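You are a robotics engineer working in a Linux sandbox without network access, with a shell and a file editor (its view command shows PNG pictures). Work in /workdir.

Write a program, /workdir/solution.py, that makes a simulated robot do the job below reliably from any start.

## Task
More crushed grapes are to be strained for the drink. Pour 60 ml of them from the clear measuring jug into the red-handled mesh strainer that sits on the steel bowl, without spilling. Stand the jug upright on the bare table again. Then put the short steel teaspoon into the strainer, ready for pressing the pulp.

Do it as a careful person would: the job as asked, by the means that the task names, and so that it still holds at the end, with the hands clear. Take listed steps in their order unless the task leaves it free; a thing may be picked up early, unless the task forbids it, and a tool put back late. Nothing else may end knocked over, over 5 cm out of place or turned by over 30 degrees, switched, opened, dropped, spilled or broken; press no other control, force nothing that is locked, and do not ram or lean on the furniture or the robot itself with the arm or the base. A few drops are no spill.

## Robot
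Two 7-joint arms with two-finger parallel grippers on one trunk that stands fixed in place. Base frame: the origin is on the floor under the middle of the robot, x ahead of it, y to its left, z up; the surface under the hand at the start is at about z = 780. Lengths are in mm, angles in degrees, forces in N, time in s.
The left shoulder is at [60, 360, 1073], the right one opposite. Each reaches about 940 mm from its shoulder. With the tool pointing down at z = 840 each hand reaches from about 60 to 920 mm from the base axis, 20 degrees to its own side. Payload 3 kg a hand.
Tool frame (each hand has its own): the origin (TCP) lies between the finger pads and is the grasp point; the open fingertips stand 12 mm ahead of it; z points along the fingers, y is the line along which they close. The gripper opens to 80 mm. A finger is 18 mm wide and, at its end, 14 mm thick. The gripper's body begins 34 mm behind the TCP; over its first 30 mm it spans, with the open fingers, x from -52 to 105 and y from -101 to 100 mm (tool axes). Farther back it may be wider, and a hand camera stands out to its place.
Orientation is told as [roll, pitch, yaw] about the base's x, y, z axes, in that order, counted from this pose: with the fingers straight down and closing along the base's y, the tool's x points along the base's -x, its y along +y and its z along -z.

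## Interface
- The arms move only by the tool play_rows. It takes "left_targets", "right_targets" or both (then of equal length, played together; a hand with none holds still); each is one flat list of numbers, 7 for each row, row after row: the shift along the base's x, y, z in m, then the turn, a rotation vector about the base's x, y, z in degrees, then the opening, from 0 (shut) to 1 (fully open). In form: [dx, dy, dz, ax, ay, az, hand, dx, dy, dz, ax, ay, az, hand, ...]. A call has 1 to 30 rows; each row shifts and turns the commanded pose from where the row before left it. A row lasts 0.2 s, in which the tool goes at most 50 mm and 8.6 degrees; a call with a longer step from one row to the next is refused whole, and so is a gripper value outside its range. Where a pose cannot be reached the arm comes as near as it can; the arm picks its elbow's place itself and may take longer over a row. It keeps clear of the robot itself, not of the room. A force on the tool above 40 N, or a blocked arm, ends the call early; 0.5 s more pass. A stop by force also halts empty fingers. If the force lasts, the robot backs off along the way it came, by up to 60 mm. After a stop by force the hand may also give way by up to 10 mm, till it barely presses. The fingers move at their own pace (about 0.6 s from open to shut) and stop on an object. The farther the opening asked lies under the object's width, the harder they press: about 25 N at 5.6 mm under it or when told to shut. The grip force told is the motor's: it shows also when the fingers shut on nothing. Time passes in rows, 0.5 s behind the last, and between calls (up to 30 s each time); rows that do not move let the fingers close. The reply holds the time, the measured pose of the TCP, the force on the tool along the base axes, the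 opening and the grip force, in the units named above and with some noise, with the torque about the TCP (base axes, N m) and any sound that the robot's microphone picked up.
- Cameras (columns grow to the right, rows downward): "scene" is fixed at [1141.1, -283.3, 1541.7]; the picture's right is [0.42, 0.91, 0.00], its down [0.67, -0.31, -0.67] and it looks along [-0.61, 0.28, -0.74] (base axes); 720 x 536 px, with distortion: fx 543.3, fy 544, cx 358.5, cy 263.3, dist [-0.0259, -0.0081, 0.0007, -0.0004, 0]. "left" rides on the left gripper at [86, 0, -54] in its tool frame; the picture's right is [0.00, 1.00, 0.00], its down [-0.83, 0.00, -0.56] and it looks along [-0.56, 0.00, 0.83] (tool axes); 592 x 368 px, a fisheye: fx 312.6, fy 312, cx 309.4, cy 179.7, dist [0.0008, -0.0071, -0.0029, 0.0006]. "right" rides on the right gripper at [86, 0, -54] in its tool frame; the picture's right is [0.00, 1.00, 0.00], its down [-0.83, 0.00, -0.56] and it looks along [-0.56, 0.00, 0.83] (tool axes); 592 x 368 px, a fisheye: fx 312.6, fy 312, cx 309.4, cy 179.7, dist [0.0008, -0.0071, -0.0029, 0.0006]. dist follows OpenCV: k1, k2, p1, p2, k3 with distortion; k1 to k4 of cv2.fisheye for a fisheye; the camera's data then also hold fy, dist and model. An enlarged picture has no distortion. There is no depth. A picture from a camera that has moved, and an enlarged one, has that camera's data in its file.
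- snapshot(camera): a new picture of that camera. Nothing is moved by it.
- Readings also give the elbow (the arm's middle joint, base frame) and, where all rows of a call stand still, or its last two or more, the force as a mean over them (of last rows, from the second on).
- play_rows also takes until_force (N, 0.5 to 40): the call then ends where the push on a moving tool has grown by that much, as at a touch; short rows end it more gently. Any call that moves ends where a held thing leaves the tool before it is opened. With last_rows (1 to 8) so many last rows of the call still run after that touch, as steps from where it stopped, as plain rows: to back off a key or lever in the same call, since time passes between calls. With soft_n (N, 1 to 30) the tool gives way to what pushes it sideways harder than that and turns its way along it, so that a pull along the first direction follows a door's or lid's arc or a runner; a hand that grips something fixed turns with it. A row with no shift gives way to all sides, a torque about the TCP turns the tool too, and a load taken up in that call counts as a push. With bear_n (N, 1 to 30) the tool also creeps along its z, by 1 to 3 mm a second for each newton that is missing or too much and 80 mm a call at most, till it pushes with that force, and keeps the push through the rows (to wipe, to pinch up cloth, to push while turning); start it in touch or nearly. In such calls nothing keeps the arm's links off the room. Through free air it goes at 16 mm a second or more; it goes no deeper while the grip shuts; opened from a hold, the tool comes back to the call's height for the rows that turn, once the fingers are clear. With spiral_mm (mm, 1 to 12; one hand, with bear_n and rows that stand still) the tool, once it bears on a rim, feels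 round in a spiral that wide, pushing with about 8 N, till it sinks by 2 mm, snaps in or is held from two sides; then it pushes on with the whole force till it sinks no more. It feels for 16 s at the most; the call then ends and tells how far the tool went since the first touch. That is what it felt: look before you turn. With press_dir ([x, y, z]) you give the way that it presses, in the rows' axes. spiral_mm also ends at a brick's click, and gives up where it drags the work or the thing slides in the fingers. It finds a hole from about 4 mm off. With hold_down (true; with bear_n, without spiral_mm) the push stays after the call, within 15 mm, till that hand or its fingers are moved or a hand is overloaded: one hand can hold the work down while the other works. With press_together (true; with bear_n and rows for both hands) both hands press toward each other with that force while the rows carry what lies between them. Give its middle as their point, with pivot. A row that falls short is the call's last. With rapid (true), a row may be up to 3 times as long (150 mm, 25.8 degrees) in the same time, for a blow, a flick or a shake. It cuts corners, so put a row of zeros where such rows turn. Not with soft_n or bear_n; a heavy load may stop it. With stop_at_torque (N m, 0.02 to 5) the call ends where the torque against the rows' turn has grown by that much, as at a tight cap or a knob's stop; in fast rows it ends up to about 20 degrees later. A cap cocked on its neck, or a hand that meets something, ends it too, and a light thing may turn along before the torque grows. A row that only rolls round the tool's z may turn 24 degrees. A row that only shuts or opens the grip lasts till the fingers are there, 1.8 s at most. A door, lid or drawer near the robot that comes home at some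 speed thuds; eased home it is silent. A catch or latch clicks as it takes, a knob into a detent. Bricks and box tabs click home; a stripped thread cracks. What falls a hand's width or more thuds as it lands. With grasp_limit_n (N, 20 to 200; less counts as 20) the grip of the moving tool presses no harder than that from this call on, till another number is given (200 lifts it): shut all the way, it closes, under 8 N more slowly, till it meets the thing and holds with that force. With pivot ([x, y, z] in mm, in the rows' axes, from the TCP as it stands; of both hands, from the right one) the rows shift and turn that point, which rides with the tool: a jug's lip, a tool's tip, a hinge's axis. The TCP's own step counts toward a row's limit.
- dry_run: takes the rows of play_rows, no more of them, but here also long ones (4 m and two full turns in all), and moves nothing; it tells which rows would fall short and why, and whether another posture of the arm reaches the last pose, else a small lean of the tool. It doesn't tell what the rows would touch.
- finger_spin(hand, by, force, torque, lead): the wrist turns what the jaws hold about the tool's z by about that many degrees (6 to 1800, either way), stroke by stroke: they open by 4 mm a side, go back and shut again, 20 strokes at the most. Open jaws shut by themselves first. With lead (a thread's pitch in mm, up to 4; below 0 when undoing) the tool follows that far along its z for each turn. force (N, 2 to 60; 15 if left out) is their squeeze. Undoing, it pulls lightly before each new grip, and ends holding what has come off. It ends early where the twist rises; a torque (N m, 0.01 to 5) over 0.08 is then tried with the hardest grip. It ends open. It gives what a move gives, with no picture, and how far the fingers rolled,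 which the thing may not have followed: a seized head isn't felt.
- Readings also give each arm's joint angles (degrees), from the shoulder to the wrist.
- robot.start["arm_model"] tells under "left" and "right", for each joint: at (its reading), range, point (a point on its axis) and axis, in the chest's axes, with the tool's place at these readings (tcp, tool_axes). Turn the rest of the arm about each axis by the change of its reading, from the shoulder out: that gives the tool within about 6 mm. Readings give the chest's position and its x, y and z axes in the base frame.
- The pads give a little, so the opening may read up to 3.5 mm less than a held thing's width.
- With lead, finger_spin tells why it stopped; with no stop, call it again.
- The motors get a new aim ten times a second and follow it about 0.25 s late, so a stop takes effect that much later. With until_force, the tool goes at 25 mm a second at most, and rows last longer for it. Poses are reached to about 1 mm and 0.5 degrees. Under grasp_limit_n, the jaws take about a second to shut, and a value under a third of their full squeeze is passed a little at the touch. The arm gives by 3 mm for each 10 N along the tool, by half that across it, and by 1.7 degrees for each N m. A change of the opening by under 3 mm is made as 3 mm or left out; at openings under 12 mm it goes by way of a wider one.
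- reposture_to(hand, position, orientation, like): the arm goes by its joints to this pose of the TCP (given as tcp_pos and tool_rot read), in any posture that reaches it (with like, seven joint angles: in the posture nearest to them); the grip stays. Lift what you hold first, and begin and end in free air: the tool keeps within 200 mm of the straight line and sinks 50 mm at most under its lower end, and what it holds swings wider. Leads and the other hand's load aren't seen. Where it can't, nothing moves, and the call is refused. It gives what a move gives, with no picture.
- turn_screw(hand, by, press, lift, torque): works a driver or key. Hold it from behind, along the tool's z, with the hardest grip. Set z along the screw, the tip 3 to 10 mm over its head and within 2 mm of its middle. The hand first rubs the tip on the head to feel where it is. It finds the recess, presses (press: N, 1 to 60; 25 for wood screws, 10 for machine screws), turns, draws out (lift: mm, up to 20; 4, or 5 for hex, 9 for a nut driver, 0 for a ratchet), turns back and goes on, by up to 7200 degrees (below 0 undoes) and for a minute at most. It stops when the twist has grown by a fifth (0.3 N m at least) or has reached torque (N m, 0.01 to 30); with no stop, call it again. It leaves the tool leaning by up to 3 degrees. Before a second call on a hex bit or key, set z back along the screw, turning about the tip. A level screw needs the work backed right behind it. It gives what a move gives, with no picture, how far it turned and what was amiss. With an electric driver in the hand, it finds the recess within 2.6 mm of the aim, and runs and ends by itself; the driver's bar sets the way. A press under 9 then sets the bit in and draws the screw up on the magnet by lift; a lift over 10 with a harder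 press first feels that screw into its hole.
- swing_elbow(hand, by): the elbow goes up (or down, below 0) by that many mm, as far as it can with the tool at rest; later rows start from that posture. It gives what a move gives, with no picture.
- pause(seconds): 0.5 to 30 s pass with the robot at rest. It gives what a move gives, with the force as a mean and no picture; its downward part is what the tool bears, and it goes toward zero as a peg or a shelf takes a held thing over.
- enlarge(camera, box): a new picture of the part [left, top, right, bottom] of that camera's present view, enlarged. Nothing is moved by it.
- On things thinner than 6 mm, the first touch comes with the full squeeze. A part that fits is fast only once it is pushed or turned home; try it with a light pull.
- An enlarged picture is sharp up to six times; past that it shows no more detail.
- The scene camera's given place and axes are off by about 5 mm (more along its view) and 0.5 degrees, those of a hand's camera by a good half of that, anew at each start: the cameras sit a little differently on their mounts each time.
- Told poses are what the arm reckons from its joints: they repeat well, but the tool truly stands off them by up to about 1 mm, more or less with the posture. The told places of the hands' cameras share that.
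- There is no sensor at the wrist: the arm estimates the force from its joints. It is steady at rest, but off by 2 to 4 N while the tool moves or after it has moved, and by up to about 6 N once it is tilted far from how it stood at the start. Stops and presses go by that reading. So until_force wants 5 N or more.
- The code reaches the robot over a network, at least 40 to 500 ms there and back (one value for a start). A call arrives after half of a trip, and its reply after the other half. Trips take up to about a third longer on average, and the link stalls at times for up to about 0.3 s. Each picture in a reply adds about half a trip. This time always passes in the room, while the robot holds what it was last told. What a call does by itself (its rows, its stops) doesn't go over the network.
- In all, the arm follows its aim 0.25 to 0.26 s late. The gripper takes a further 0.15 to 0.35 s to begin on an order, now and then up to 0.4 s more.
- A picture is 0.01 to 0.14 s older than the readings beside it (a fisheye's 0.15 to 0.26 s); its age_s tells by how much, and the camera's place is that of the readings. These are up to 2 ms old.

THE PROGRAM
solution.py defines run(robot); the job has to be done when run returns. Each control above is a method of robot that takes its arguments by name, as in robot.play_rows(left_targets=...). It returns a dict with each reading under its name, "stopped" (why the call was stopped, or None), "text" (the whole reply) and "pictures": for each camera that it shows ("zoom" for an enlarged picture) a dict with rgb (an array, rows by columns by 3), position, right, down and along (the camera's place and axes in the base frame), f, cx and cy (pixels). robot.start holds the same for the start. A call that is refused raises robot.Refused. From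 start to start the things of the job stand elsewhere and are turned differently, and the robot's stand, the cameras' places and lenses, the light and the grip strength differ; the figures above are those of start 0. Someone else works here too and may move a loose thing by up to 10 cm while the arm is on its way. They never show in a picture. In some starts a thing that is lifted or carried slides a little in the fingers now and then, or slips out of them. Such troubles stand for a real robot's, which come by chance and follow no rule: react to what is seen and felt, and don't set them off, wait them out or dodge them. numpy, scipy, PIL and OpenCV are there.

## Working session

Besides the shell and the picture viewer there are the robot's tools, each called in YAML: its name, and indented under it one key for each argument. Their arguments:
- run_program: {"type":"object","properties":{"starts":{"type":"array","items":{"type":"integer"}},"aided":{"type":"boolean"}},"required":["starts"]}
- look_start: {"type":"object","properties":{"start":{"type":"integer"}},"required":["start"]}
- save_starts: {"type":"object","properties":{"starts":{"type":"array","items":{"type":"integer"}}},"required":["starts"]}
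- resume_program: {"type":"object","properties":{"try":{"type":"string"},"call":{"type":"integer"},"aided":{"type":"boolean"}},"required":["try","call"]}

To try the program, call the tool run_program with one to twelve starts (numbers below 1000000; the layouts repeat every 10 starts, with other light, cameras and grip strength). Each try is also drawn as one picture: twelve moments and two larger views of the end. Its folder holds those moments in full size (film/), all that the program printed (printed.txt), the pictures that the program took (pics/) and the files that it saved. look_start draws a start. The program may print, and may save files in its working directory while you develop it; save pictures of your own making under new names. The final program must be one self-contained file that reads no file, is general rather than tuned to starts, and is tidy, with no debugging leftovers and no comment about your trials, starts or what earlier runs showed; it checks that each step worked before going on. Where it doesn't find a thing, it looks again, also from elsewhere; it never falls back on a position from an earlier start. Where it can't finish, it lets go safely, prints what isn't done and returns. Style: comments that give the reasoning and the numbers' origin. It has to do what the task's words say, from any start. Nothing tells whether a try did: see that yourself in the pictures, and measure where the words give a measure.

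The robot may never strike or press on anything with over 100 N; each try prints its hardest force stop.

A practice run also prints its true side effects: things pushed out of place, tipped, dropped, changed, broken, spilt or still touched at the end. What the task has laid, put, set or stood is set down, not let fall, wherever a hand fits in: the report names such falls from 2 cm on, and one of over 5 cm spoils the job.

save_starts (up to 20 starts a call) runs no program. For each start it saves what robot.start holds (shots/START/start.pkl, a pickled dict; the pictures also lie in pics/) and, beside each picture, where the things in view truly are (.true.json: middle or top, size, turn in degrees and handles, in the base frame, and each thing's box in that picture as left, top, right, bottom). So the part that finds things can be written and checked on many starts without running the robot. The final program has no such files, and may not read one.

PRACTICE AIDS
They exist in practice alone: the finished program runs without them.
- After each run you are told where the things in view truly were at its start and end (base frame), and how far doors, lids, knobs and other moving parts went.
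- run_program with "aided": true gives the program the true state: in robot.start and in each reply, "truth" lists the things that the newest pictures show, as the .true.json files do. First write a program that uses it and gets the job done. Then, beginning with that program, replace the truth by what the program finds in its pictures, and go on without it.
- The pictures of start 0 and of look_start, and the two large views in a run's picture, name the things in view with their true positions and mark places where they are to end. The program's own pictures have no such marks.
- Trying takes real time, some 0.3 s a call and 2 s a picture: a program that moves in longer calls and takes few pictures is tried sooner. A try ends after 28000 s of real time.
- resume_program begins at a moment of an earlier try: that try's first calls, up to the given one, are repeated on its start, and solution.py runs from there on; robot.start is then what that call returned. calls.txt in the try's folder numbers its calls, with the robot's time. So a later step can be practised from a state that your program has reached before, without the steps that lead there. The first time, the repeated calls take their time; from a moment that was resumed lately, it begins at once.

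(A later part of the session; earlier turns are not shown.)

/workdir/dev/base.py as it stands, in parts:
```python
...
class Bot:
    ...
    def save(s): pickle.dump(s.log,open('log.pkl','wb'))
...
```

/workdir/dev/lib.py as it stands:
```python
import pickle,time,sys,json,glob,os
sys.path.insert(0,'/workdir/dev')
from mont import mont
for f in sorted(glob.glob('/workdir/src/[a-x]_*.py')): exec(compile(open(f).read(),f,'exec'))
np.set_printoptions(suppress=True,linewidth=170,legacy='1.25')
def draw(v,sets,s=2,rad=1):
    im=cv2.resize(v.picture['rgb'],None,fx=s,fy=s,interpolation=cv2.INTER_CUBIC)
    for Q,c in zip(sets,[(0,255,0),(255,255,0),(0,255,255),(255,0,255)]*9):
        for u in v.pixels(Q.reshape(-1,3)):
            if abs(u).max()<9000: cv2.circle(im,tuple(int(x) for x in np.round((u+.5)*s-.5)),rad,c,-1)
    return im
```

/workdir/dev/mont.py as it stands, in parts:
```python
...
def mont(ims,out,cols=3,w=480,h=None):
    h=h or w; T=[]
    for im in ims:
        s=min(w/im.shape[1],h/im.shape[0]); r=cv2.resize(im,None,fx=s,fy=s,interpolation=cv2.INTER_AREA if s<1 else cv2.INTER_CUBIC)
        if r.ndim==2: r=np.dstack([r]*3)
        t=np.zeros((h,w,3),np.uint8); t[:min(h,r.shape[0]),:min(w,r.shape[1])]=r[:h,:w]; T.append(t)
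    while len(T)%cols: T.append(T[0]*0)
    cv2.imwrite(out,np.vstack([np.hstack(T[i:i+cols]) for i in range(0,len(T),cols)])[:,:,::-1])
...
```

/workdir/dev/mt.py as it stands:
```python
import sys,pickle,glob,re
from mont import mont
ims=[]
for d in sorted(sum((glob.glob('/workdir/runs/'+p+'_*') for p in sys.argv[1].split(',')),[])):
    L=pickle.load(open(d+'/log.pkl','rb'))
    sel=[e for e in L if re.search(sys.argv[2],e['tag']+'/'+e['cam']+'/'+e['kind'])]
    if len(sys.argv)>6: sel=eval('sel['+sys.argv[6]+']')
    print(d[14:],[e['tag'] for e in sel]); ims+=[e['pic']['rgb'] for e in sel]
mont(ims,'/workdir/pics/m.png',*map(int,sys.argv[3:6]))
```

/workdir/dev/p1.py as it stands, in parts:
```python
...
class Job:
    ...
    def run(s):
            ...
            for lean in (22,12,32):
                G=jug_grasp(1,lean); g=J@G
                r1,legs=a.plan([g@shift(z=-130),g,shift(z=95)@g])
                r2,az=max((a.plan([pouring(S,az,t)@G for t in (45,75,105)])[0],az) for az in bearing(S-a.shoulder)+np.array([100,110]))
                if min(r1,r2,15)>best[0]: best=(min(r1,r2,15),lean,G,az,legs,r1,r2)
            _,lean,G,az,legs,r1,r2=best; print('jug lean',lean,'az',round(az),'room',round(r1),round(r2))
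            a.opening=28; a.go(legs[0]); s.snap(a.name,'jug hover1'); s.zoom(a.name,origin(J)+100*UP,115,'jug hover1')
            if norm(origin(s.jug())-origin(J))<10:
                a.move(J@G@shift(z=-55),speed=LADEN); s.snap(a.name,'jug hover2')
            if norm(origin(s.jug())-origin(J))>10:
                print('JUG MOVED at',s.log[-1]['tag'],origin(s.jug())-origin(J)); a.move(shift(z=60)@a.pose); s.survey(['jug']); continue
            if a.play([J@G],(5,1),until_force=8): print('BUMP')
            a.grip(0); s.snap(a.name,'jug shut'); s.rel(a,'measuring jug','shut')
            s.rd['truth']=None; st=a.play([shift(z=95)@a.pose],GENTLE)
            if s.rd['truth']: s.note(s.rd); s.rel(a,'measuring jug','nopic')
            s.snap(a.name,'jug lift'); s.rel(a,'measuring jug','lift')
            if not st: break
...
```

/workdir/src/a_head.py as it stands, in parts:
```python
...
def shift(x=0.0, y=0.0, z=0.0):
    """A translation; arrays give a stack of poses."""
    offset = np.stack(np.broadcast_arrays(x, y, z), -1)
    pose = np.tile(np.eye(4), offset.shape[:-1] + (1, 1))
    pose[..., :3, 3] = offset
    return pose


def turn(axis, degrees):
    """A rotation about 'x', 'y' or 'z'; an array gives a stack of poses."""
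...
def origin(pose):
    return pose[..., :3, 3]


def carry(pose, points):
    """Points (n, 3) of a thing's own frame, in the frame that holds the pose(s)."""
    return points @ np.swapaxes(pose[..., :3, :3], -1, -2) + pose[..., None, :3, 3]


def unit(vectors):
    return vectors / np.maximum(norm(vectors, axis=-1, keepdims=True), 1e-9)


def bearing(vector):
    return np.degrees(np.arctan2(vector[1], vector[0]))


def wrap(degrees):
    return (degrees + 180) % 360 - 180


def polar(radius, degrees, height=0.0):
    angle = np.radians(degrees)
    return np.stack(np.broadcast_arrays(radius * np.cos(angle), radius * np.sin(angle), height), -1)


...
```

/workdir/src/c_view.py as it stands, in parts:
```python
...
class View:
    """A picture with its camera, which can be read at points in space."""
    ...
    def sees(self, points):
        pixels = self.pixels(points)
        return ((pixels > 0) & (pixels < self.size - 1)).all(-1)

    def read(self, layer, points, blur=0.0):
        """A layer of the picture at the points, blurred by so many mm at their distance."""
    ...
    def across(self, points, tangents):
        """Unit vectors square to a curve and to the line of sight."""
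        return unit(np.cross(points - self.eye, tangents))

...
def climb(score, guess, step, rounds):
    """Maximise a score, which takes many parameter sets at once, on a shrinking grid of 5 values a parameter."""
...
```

```bash
cd /workdir && cat dev/mont.py && cd dev && python mt.py 013,014 '^survey/' 3 620 400 0:3 | head -2; python -c "
from PIL import Image
im=Image.open('/workdir/pics/m.png'); print(im.size); im.crop((0,0,1860,1600)).save('/workdir/pics/m.png')"; cat d1.py | head -80
```

```text
import sys,pickle,cv2,numpy as np
def mont(ims,out,cols=3,w=480,h=None):
    h=h or w; T=[]
    for im in ims:
        s=min(w/im.shape[1],h/im.shape[0]); r=cv2.resize(im,None,fx=s,fy=s,interpolation=cv2.INTER_AREA if s<1 else cv2.INTER_CUBIC)
        if r.ndim==2: r=np.dstack([r]*3)
        t=np.zeros((h,w,3),np.uint8); t[:min(h,r.shape[0]),:min(w,r.shape[1])]=r[:h,:w]; T.append(t)
    while len(T)%cols: T.append(T[0]*0)
    cv2.imwrite(out,np.vstack([np.hstack(T[i:i+cols]) for i in range(0,len(T),cols)])[:,:,::-1])
if __name__=='__main__':
    L=pickle.load(open(sys.argv[1]+'/log.pkl','rb'))
    idx=eval(sys.argv[2]) if len(sys.argv)>2 and sys.argv[2]!='all' else range(len(L))
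    cols=int(sys.argv[3]) if len(sys.argv)>3 else 3; w=int(sys.argv[4]) if len(sys.argv)>4 else 480; h=int(sys.argv[5]) if len(sys.argv)>5 else None
    print([(i,L[i]['tag']) for i in idx])
    mont([L[i]['pic']['rgb'] for i in idx],'/workdir/pics/m.png',cols,w,h)
013_start0 ['survey', 'survey', 'survey']
014_start1 ['survey', 'survey', 'survey']
(1860, 2800)
import sys,json; sys.path.insert(0,'/workdir/dev')
from base import *
from mont import mont
def truth(i):
    T={}
    for k in (i%10,i%10+10):
      for c in ['scene','left','right']:
        for t in json.load(open(f'/workdir/shots/{k}/pics/000_{c}.true.json'))['things']: T[t['name']]=t
    return T
X=np.arange(230,1000,2.); Y=np.arange(-700,800,2.)
def field(pic,z):
    x=np.arange(230-.5,1000-.5,1.); y=np.arange(-700-.5,800-.5,1.)
    P=np.stack(np.broadcast_arrays(x[None,:],y[:,None],z),-1)
    uv=project(pic,P).astype(np.float32)
    g=np.log(cv2.GaussianBlur(pic['rgb'].astype(np.float32).mean(2),(0,0),0.7)+25)
    gx=cv2.Sobel(g,cv2.CV_32F,1,0)/8; gy=cv2.Sobel(g,cv2.CV_32F,0,1)/8
    m=np.hypot(gx,gy); eps=2*np.median(m); w=m*m/(m*m+eps*eps)
    R=lambda a:cv2.remap(a,uv[...,0],uv[...,1],cv2.INTER_LINEAR)
    gx,gy,w=R(gx),R(gy),R(w)
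    dx=np.gradient(uv,axis=1); dy=np.gradient(uv,axis=0)
    G=(gx*dx[...,0]+gy*dx[...,1])+1j*(gx*dy[...,0]+gy*dy[...,1])
    F=w*G*G/(abs(G)**2+1e-14)
    F=cv2.resize(np.dstack([F.real,F.imag]).astype(np.float32),(len(X),len(Y)),interpolation=cv2.INTER_AREA)
    return F
def match(F,pts,nrm,part):
    pad=45; Fp=np.pad(F,((pad,pad),(pad,pad),(0,0))); a,b=Fp[...,0].copy(),Fp[...,1].copy(); H,W=F.shape[:2]
    out=np.zeros((part.max()+1,H,W),np.float32)
    for p,n,k in zip(pts,nrm,part):
        i,j=int(round(p.imag/2))+pad,int(round(p.real/2))+pad; n2=np.complex64(n*n/np.sum(part==k))
        out[k]+=a[i:i+H,j:j+W]*n2.real+b[i:i+H,j:j+W]*n2.imag
    out.sort(0)
    return out[:len(out)//2+1].mean(0)
SP=np.array([(-72,0),(-69,4),(-60,8.7),(-50,11.8),(-42,12.5),(-30,10),(-20,3.8),(-12,2.2),(0,2.3),(20,3.2),(40,4.6),(60,5.8),(68,4.7),(73,0)])
if __name__=='__main__':
  for i in range(20):
    d=pickle.load(open(f'shots/{i}/start.pkl','rb')); T=truth(i); J=jug_frame(T['measuring jug'])[0]
    e=np.exp(2j*np.pi*np.arange(96)/96); tot=0; per=[]; t0=time.time()
    near=np.hypot(X[None]-J[0],Y[:,None]-J[1])<14
    for c in ['scene','left','right']:
        s=match(field(d['pictures'][c],924),59.5*e,e,np.arange(96)//12)
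        s=cv2.dilate(s,np.ones((7,7) if c=='scene' else (5,5))); per.append('%.2f/%.2f'%(s[near].max(),s[~near].max())); tot=tot+np.maximum(s,0)
    print(i,'jug',per,'%.2f/%.2f'%(tot[near].max(),tot[~near].max()),end=' ')
    s=np.linspace(-71,71,40); w=np.interp(s,*SP.T); p=s+1j*w; n=1j*np.gradient(p); n/=abs(n); k=np.digitize(s,[-42,-15,30])
    p=np.r_[p,p.conj()]; n=np.r_[n,n.conj()]; k=np.r_[k,k+4]
    Fs=[field(d['pictures'][c],786) for c in ['scene','left','right']]
    J=T['teaspoon']['centre']; near=np.hypot(X[None]-J[0],Y[:,None]-J[1])<30
    A=[]
    for a in range(0,360,4):
        r=np.exp(1j*np.radians(a)); A.append(sum(np.maximum(0,cv2.dilate(match(F,p*r,n*r,k),np.ones((5,5)))) for F in Fs))
    A=np.array(A); tot=A.max(0); m=np.unravel_index(A.argmax(),A.shape)
    print('spoon %.2f/%.2f'%(tot[near].max(),tot[~near].max()),m[0]*4,T['teaspoon']['yaw']%360,'%.1fs'%(time.time()-t0))
```

View /workdir/pics/m.png

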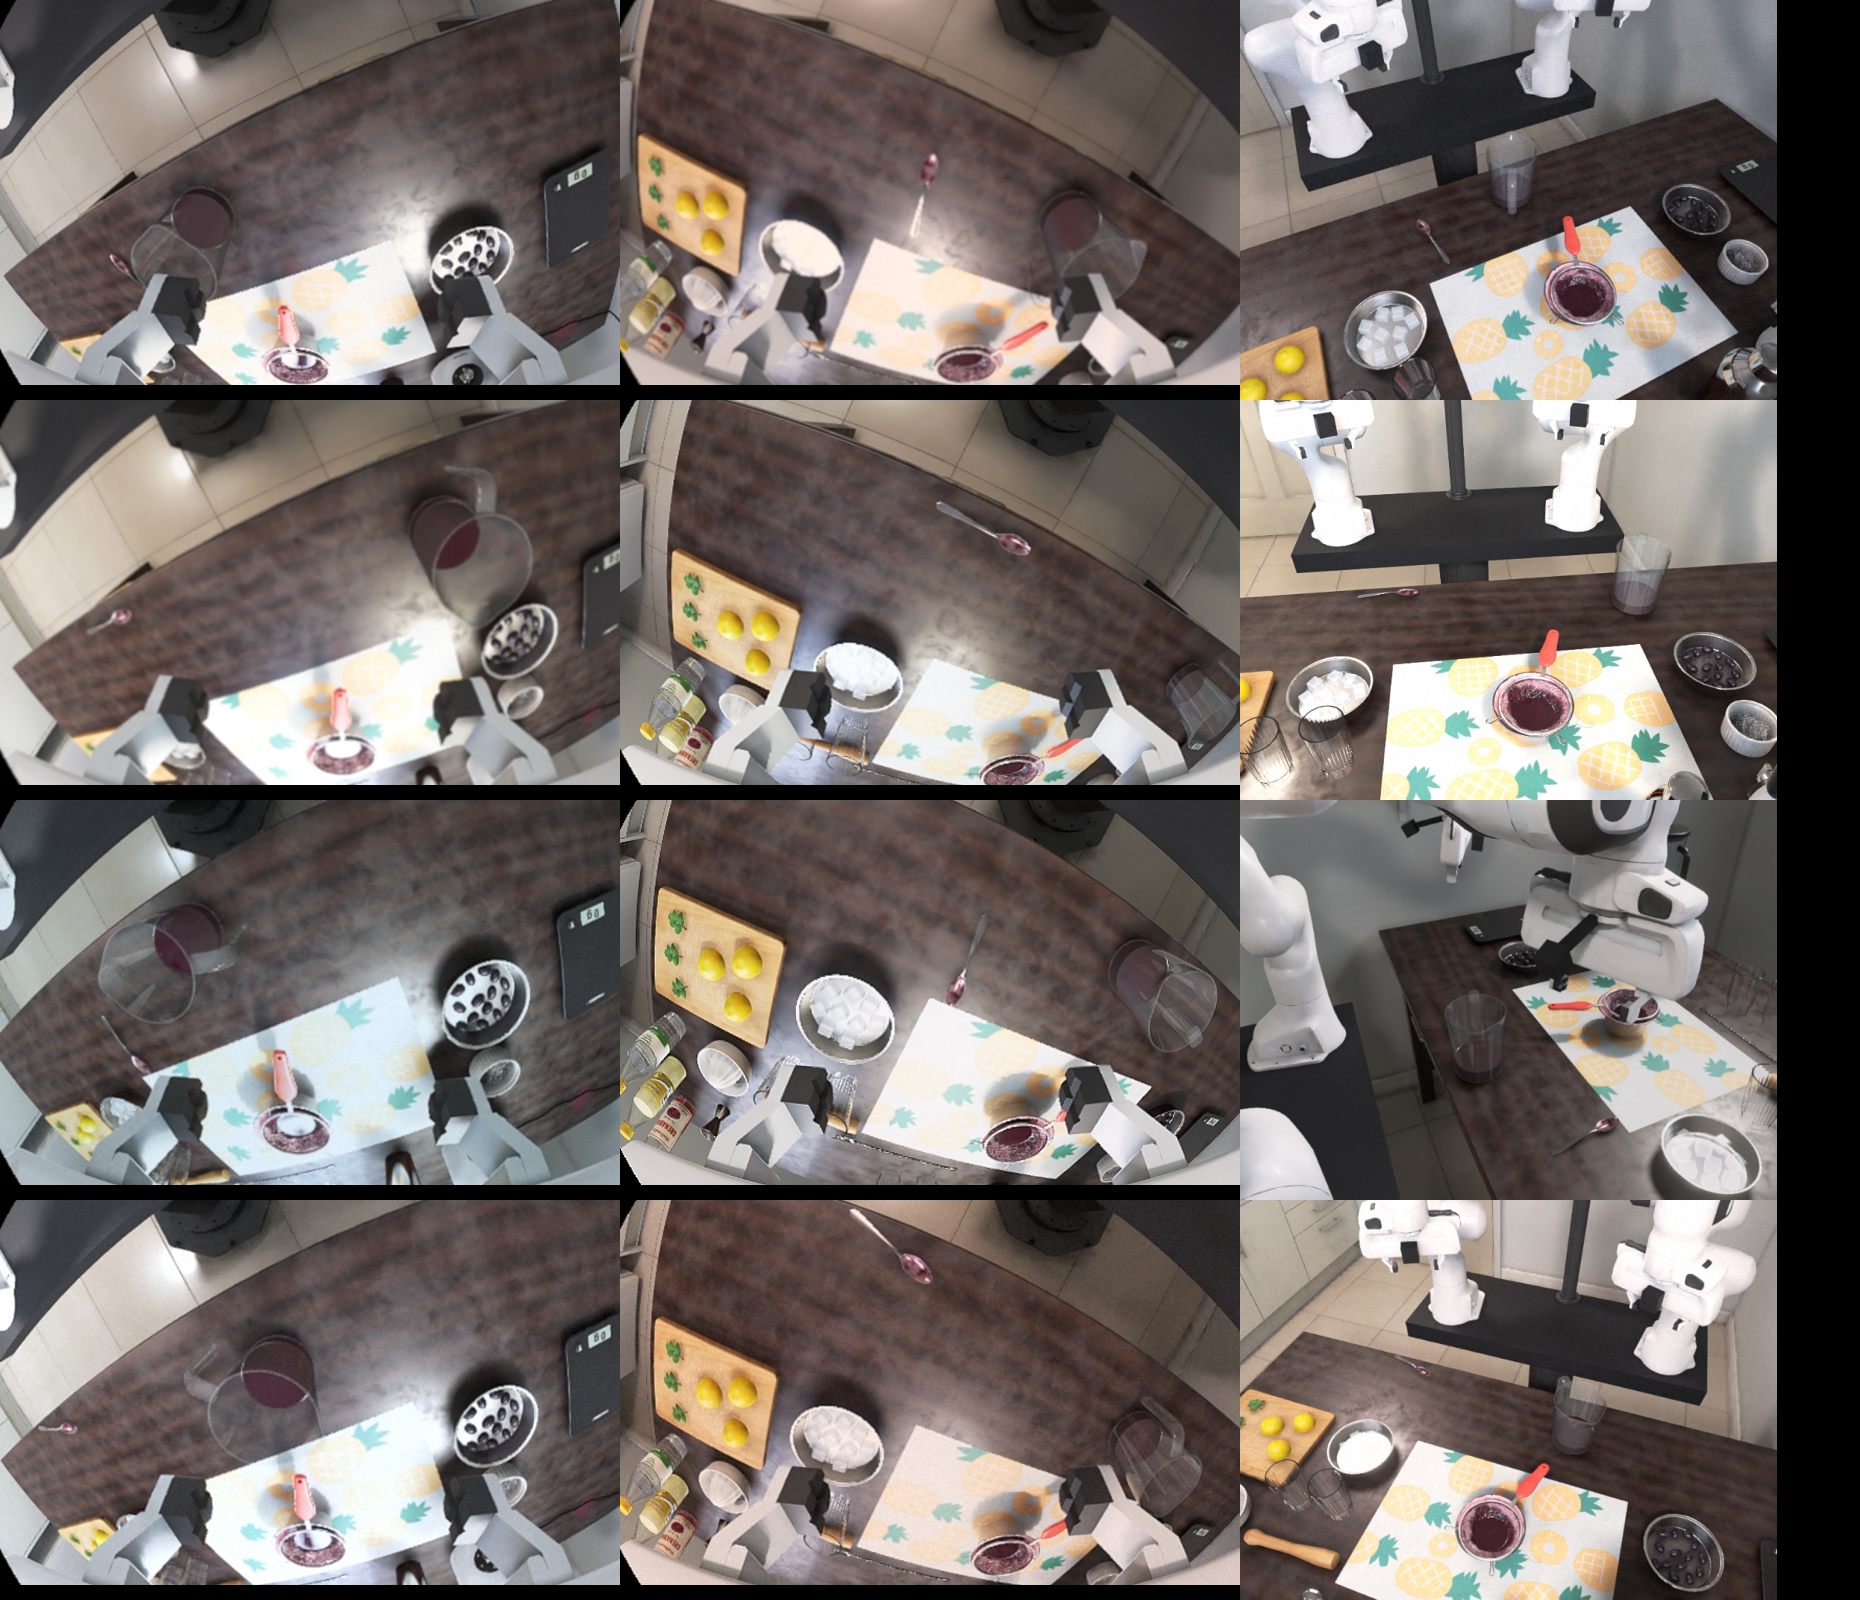

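```bash
cd /workdir && cat >> dev/lib.py <<'EOF'
def logs(*pre):
    for d in sorted(sum((glob.glob('/workdir/runs/'+p+'_*') for p in pre),[])):
        if os.path.exists(d+'/log.pkl'): yield d[14:],pickle.load(open(d+'/log.pkl','rb'))
def tJ(T): t=T['measuring jug']; return shift(*t['centre'][:2],780)@turn('z',t['yaw'])@shift(-15)
def tQ(T): t=T['teaspoon']; return shift(*t['centre'][:2],780)@turn('z',t['yaw'])
def tS(T): t=T['mesh strainer']; return shift(*(np.array([*t['centre'][:2],848])-polar(61.5,t['yaw']+270)))@turn('z',t['yaw']+270)
def shot(i):
    T={}
    for k in (i%10,i%10+10):
      for c in ['scene','left','right']:
        for t in json.load(open(f'/workdir/shots/{k}/pics/000_{c}.true.json'))['things']: T[t['name']]=t
    return pickle.load(open(f'/workdir/shots/{i}/start.pkl','rb')),T
def err(A,B):
    d=inv(B)@A; return np.r_[origin(d),bearing(d[:3,0])].round(1)
EOF
cat > dev/q1.py <<'EOF'
from lib import *
ims=[]
G=np.stack(np.broadcast_arrays(np.arange(230,1000,2.5)[:,None],np.arange(-600,700,2.5),790.),-1)
for n,L in logs('013','014'):
    for e in L[:3]:
        v=View(e['pic']); m=v.colour@np.float32([.35,-1,.65]); r=v.read(m,G,2)*v.sees(G); r-=np.median(r[v.sees(G)])
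        ims.append(np.clip(80+r*900,0,255).astype(np.uint8))
mont(ims[:15],'/workdir/pics/m.png',3,520,310)
EOF
cd dev && python q1.py
```

```text
(no output)
```

View /workdir/pics/m.png

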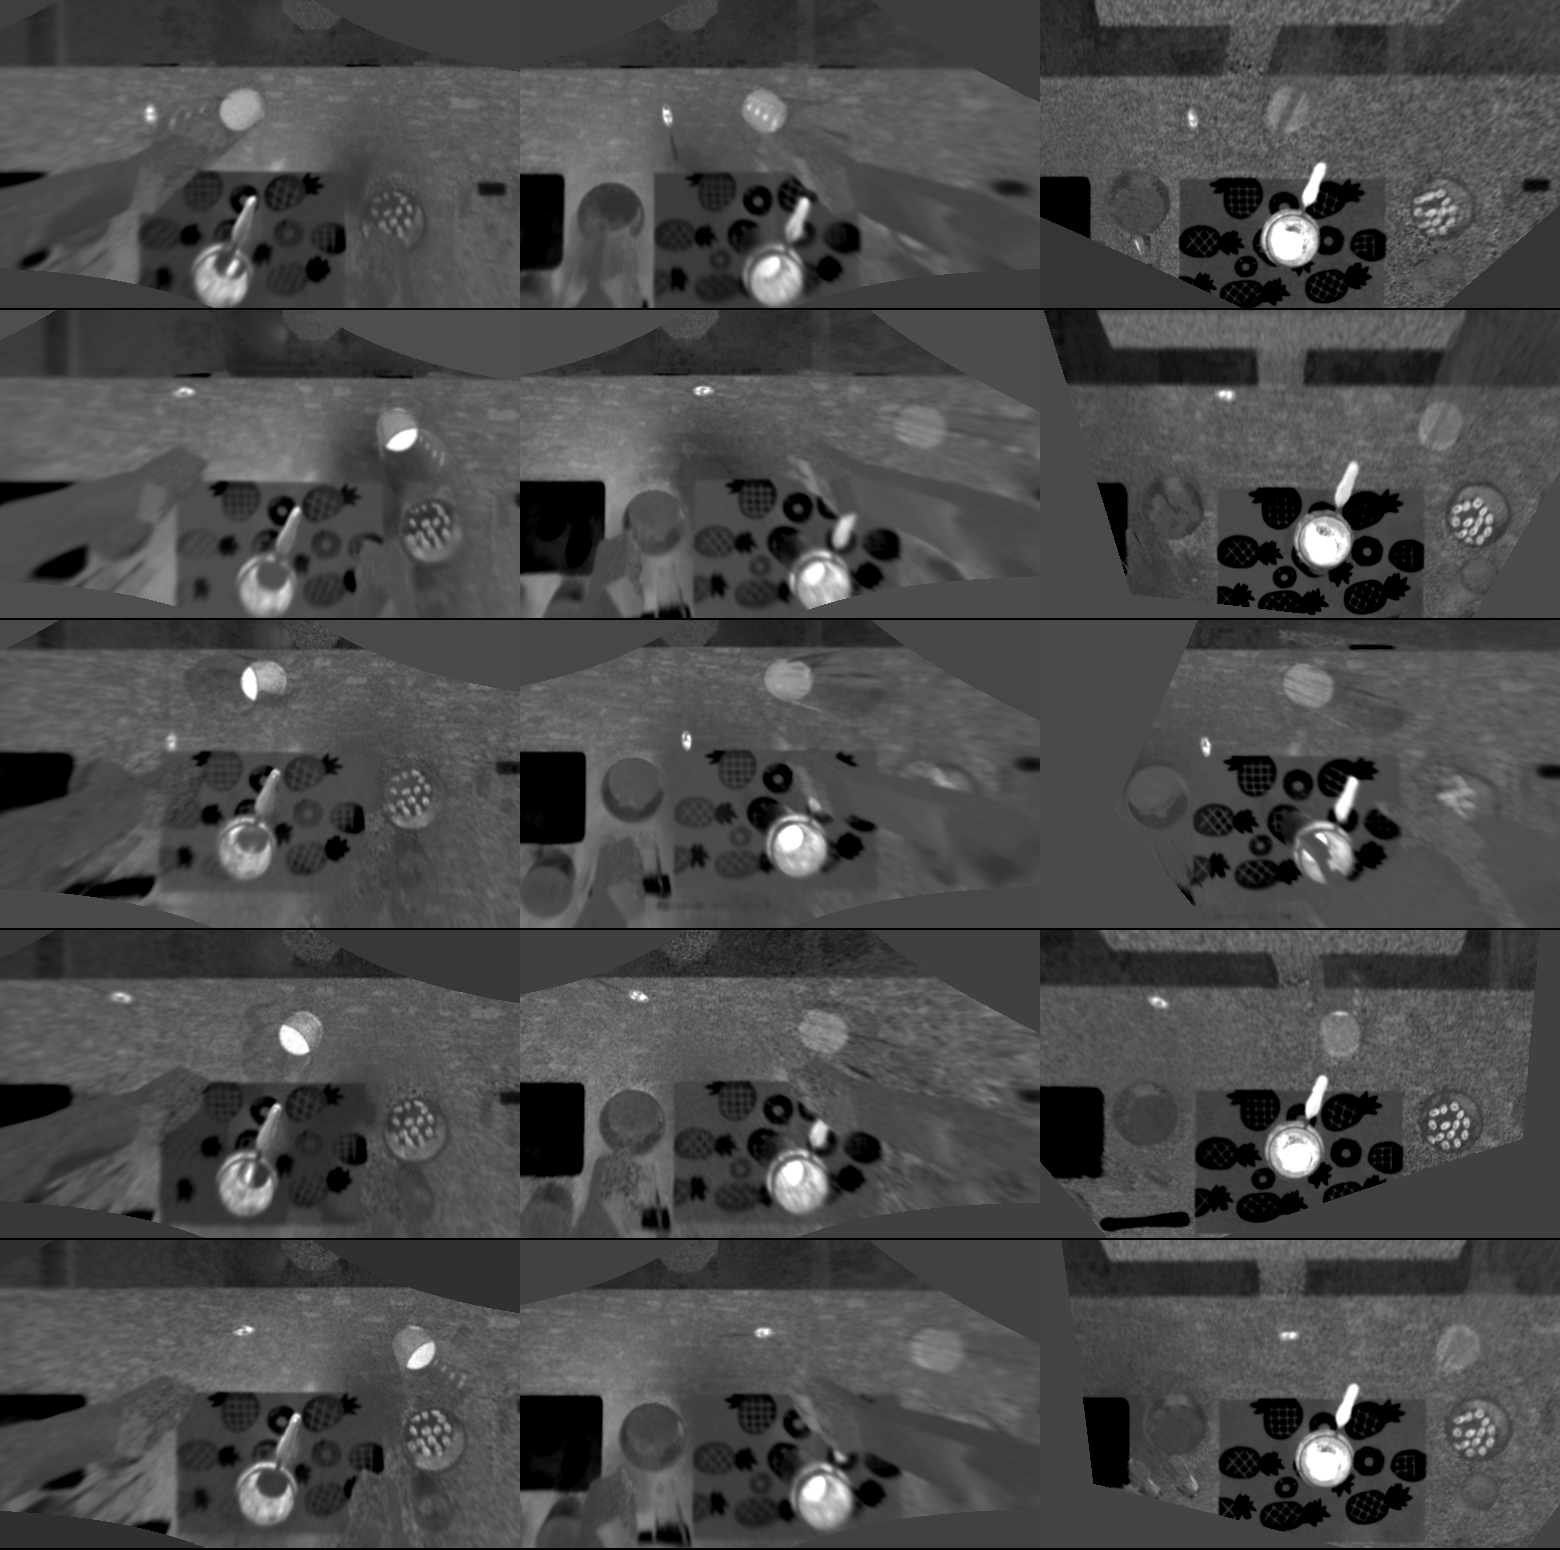

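```bash
cd /workdir/dev && cat > q2.py <<'EOF'
from lib import *
ims=[]
for n,L in logs('013','014'):
    if n[4:] not in('start0','start1','start3','start8'): continue
    for tag,k in (('jug hover1','zoom'),('jug shut','left'),('jug 45','left'),('jug after','left')):
        e=[e for e in L if e['tag']==tag and e['kind']==k]
        ims.append(e[-1]['pic']['rgb'] if e else np.zeros((9,9,3),np.uint8))
mont(ims,'/workdir/pics/m.png',4,480,300)
EOF
python q2.py
```

```text
(no output)
```

View /workdir/pics/m.png

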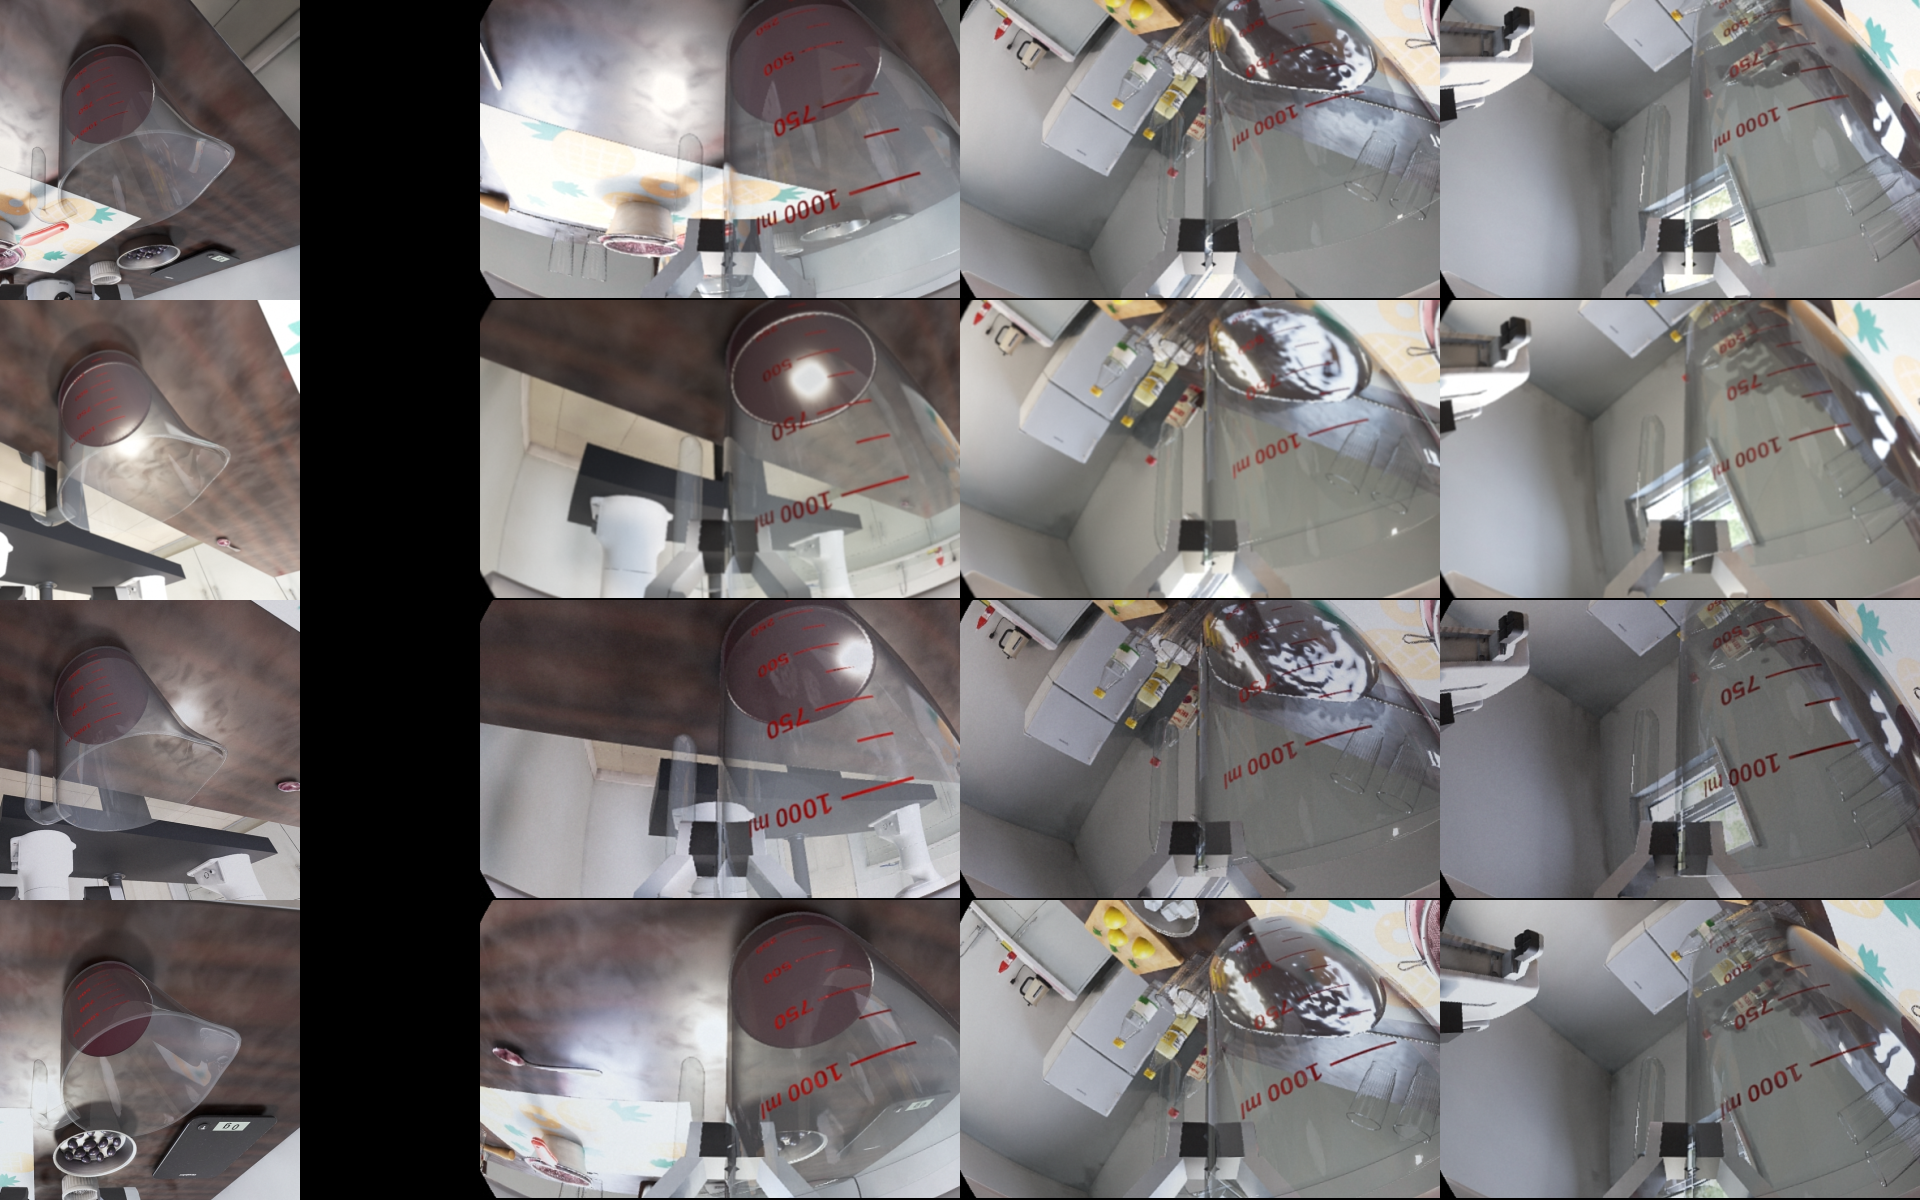

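```bash
cd /workdir/dev && cat > q3.py <<'EOF'
from lib import *
ims=[]
A=np.arange(-130,-40,.2); Z=np.arange(150,0,-.25)
P=polar((60-(145-Z)*.066)[:,None],A[None],Z[:,None])
for n,L in logs('013','014'):
    if n[4:] not in('start0','start1','start3','start8'): continue
    for tag,k in (('jug hover1','zoom'),('jug hover2','left')):
        e=[e for e in L if e['tag']==tag and e['kind']==k][0]; v=View(e['pic'])
        im=v.read(v.picture['rgb'],carry(tJ(e['truth']),P.reshape(-1,3)).reshape(P.shape)).copy()
        for a in range(-130,-40,10): cv2.putText(im,str(-a),((a+130)*5,595),0,.35,(255,255,0)); im[::4,(a+130)*5]=(255,255,0)
        for z in range(10,150,10): cv2.putText(im,str(z),(0,(150-z)*4),0,.35,(255,255,0)); im[(150-z)*4,::4]=(255,255,0)
        ims.append(im)
mont(ims,'/workdir/pics/m.png',4,450,600)
EOF
python q3.py
```

```text
(no output)
```

View /workdir/pics/m.png

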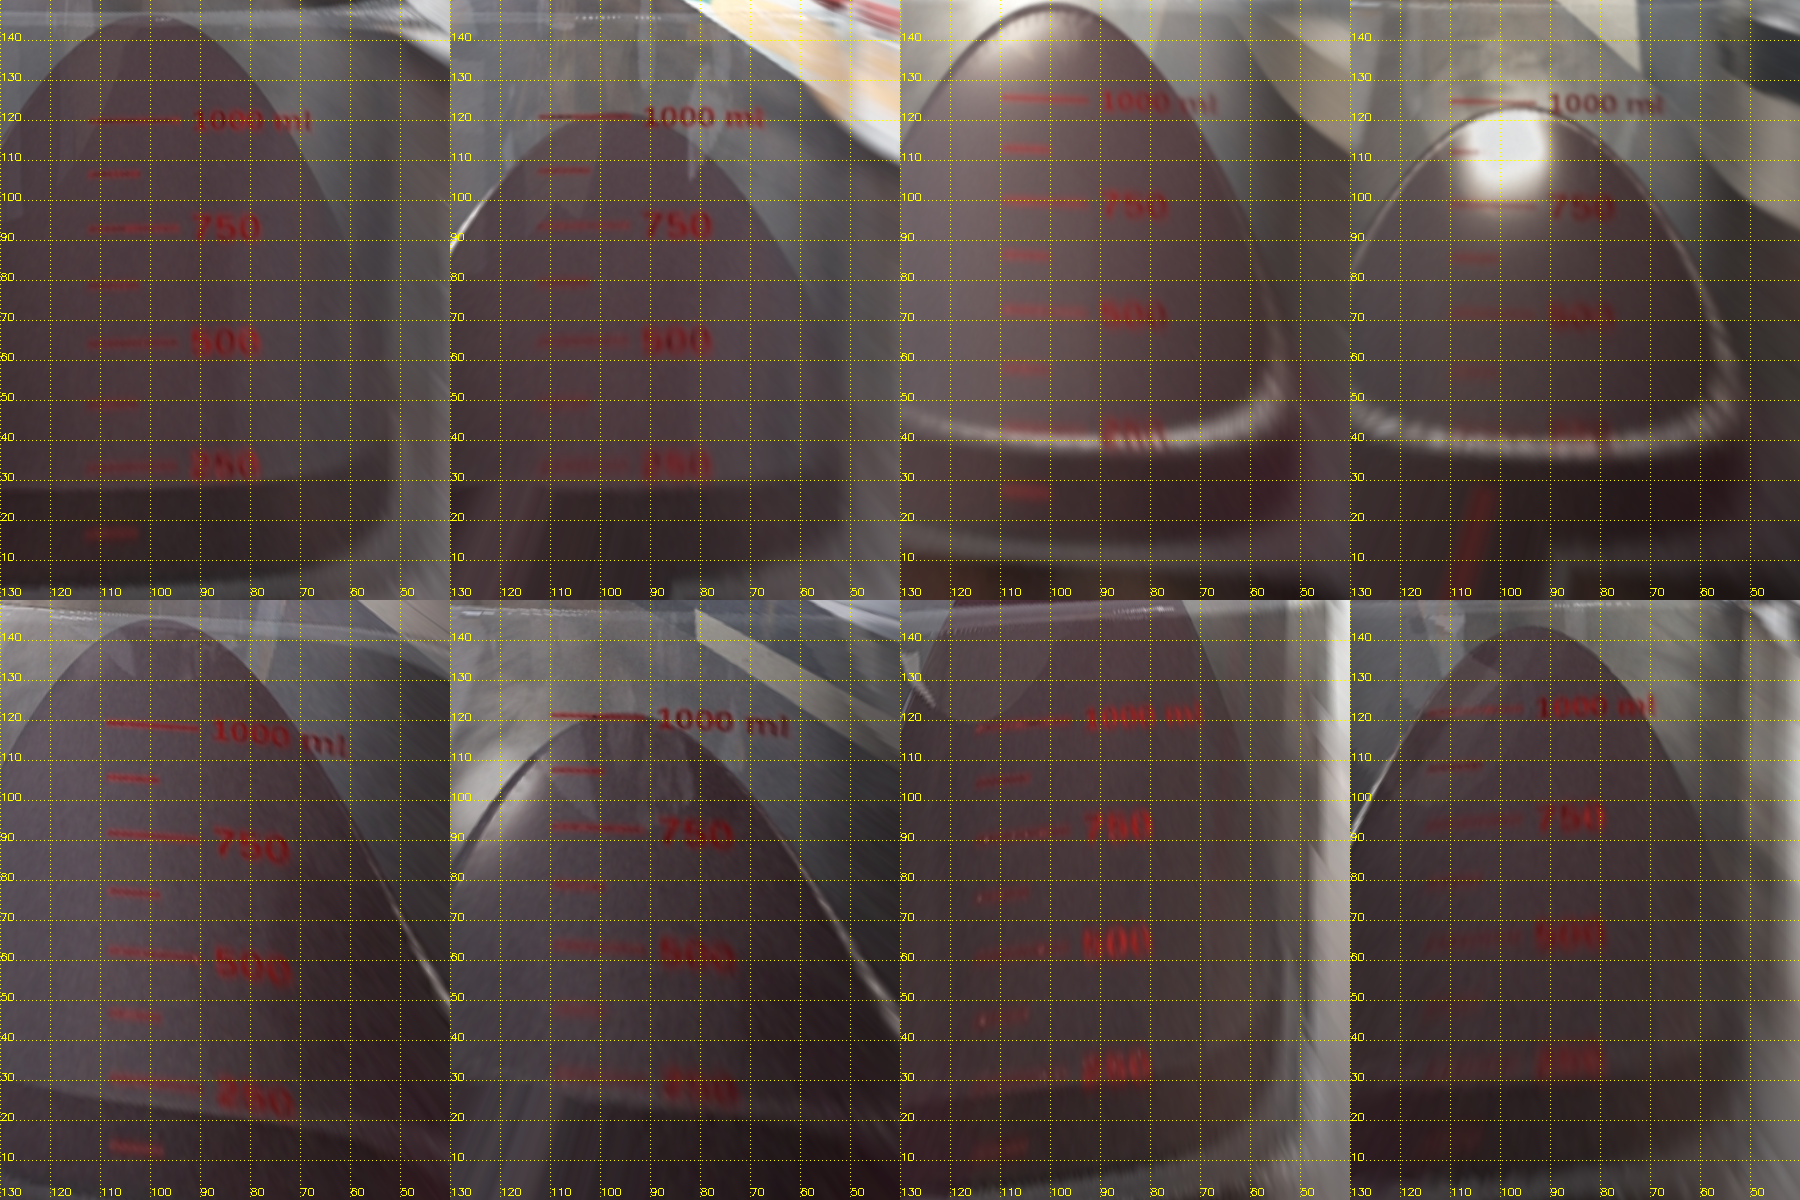

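```bash
cd /workdir/dev && cat > q4.py <<'EOF'
from lib import *
def curve(P): return np.stack([P,unit(np.gradient(P,axis=0))])
def wall(z): return 60-(145-z)*.066
a=np.arange(-180,181,4.); RIM=curve(polar(np.minimum(59/np.cos(np.radians(np.maximum(abs(a)-145,0))),70.3),a,145))
SP=abs(a)>152
TICKS=np.hstack([curve(polar(wall(z),np.arange(-111,-102+8*(k%2==0),2.),z)) for k,z in enumerate([121,108,94.5,80.5,66,51,35])])
FIG=np.hstack([curve(polar(wall(z),np.arange(-90,-78+10*(z>100),2.),z)) for z in [121,94.5,66,35]])
SCALE=np.hstack([TICKS,FIG])
def prof(v,layer,poses,c,w):
    P=carry(poses,c[0]); N=v.across(P,carry(poses,c[0]+c[1])-P)
    return v.read(layer,np.stack([P-w*N,P,P+w*N]),w/2.5)*v.sees(P)
def ridge(v,layer,poses,c,w,s):
    a,m,b=prof(v,layer,poses,c,w); return np.tanh((2*m-a-b)/s)
def stand(X): return shift(X[...,0],X[...,1],780)@turn('z',X[...,2])
def parts(v,J,w):
    r=ridge(v,v.grey,J,RIM,w,.06); g=ridge(v,v.red,J,SCALE,max(w,3),.06)
    return np.stack([r.mean(-1),r[...,SP].mean(-1),g.mean(-1)],-1)
def fit(v,c):
    v.red=v.colour@np.float32([1,-.6,-.4])
    x=c[:2]
    circ=RIM[:,~SP][:,::2]; aa=np.arange(0,360,8.); circ=curve(polar(59,aa,145))
    g=x+np.stack(np.meshgrid(*[np.arange(-18,19,1.5)]*2),-1).reshape(-1,2)
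    x=g[ridge(v,v.grey,shift(*g.T,780),circ,3,.06).mean(-1).argmax()]
    g=np.r_[x,0]+np.stack(np.meshgrid([-2,0,2],[-2,0,2],np.arange(0,360,4)),-1).reshape(-1,3)
    W=np.array([1,.5,1]); s=parts(v,stand(g),3)@W; x=g[s.argmax()]; second=s[abs(wrap(g[:,2]-x[2]))>25].max()
    for w,st in ((3,1.),(1.8,.5)): x,sc=climb(lambda X:parts(v,stand(X),w)@W,x,np.array([1,1,2])*st,2)
    return stand(x),parts(v,stand(x[None]),1.8)[0],s.max()-second
if __name__=='__main__':
  rng=np.random.default_rng(0); ims=[]
  for n,L in logs('013','014'):
    print(n)
    for e in L:
        if e['tag']=='survey jug' or (e['tag'],e['kind']) in (('jug hover1','zoom'),('jug hover2','left')):
            v=View(e['pic']); J=tJ(e['truth']); t=time.time(); F,p,m=fit(v,origin(J)+rng.uniform(-10,10,3))
            print('  ',e['tag'],e['cam'],err(F,J)[[0,1,3]],p.round(2),round(m,2),'%.2fs'%(time.time()-t))
            if abs(err(F,J)).max()>8 or len(ims)<4: ims.append(draw(v,[carry(F,RIM[0]),carry(F,SCALE[0])],1))
  mont(ims,'/workdir/pics/m.png',4,450,450)
EOF
python q4.py
```

```text
013_start0
   survey jug left [-0.5 -2.   0.1] [0.71 0.98 0.8 ] 1.01 0.05s
   survey jug right [ 3.6 -2.2  0.4] [0.72 0.99 0.99] 1.34 0.04s
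   survey jug scene [ 4.2 10.4  0.2] [0.69 0.89 0.22] 0.24 0.05s
   jug hover1 left [-0.1  0.1 -1.9] [0.73 0.93 0.98] 1.17 0.05s
   jug hover2 left [-0.3  0.1 -0.7] [0.63 0.84 0.97] 0.69 0.04s
014_start1
   survey jug left [-4.3  1.7 -1.1] [0.96 0.83 0.93] 1.02 0.05s
   survey jug right [2.2 2.8 0. ] [0.85 0.79 0.71] 0.49 0.04s
   survey jug scene [-4.1 -3.2  0.7] [0.59 0.4  0.64] 0.48 0.05s
   jug hover1 left [0.3 3.4 0.4] [0.61 0.96 0.97] 1.05 0.04s
   jug hover2 left [  -7.6    6.4 -126. ] [ 0.32  0.8  -0.02] 0.12 0.04s
014_start16
   survey jug left [ 0.3 -1.5 -0. ] [0.9  1.   0.82] 1.06 0.04s
   survey jug right [-3.7  3.6  1.1] [0.94 0.97 0.66] 0.86 0.04s
   survey jug scene [-3.3 -9.  -0.9] [0.95 0.98 0.75] 1.16 0.04s
   jug hover1 left [3.6 0.9 1.6] [0.83 0.98 1.  ] 1.01 0.04s
   jug hover2 left [ 5.1 -0.2  2. ] [0.49 0.74 0.96] 0.63 0.04s
014_start2
   survey jug left [-1.9 -0.8  1.4] [0.77 0.38 0.67] 0.29 0.04s
   survey jug right [ 3.2 -0.5 -0.9] [0.88 1.   0.89] 1.13 0.04s
   survey jug scene [-8.5  9.1  0.6] [0.76 0.99 0.58] 0.69 0.04s
   jug hover1 left [-3.6  0.2  8. ] [0.67 0.65 0.64] 0.56 0.04s
   jug hover2 left [-18.   -0.9 -86.6] [ 0.46  0.74 -0.  ] 0.04 0.04s
014_start3
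   survey jug left [-1.4  2.7 -2. ] [0.93 0.71 0.89] 0.81 0.04s
   survey jug right [-6.3 -3.3  4. ] [0.53 1.   0.84] 0.71 0.03s
   survey jug scene [-2.  -7.8 -1. ] [0.9  0.96 0.79] 1.19 0.04s
   jug hover1 left [ 2.6 -1.8 -5.1] [0.84 0.93 0.8 ] 0.72 0.04s
   jug hover2 left [25.6 -8.8 91.4] [ 0.3   0.76 -0.03] 0.12 0.04s
014_start5
   survey jug left [ 0.5 -5.5 -1. ] [0.93 0.98 0.85] 0.88 0.05s
   survey jug right [4.6 6.9 0. ] [0.48 0.79 1.  ] 1.3 0.04s
   survey jug scene [ 5.3 -7.   1. ] [0.71 0.91 0.91] 0.37 0.05s
   jug hover1 left [ 4.6  1.5 -4.6] [0.95 0.75 0.9 ] 0.93 0.04s
   jug hover2 left [ 5.5  3.  -1.5] [0.44 0.43 0.94] 0.51 0.04s
014_start8
   survey jug left [-3.2  2.3 21.7] [0.8  0.28 0.56] 0.34 0.04s
   survey jug right [  6.5  -4.9 139.4] [0.32 0.08 0.45] 0.1 0.04s
   survey jug scene [-1.4 -0.9  2. ] [0.71 0.6  0.84] 0.79 0.04s
   jug hover1 left [-5.3  0.3 -1.4] [0.26 0.98 0.74] 0.63 0.04s
   jug hover2 left [-2.9  1.1  3.1] [0.36 0.55 0.88] 0.33 0.04s
```

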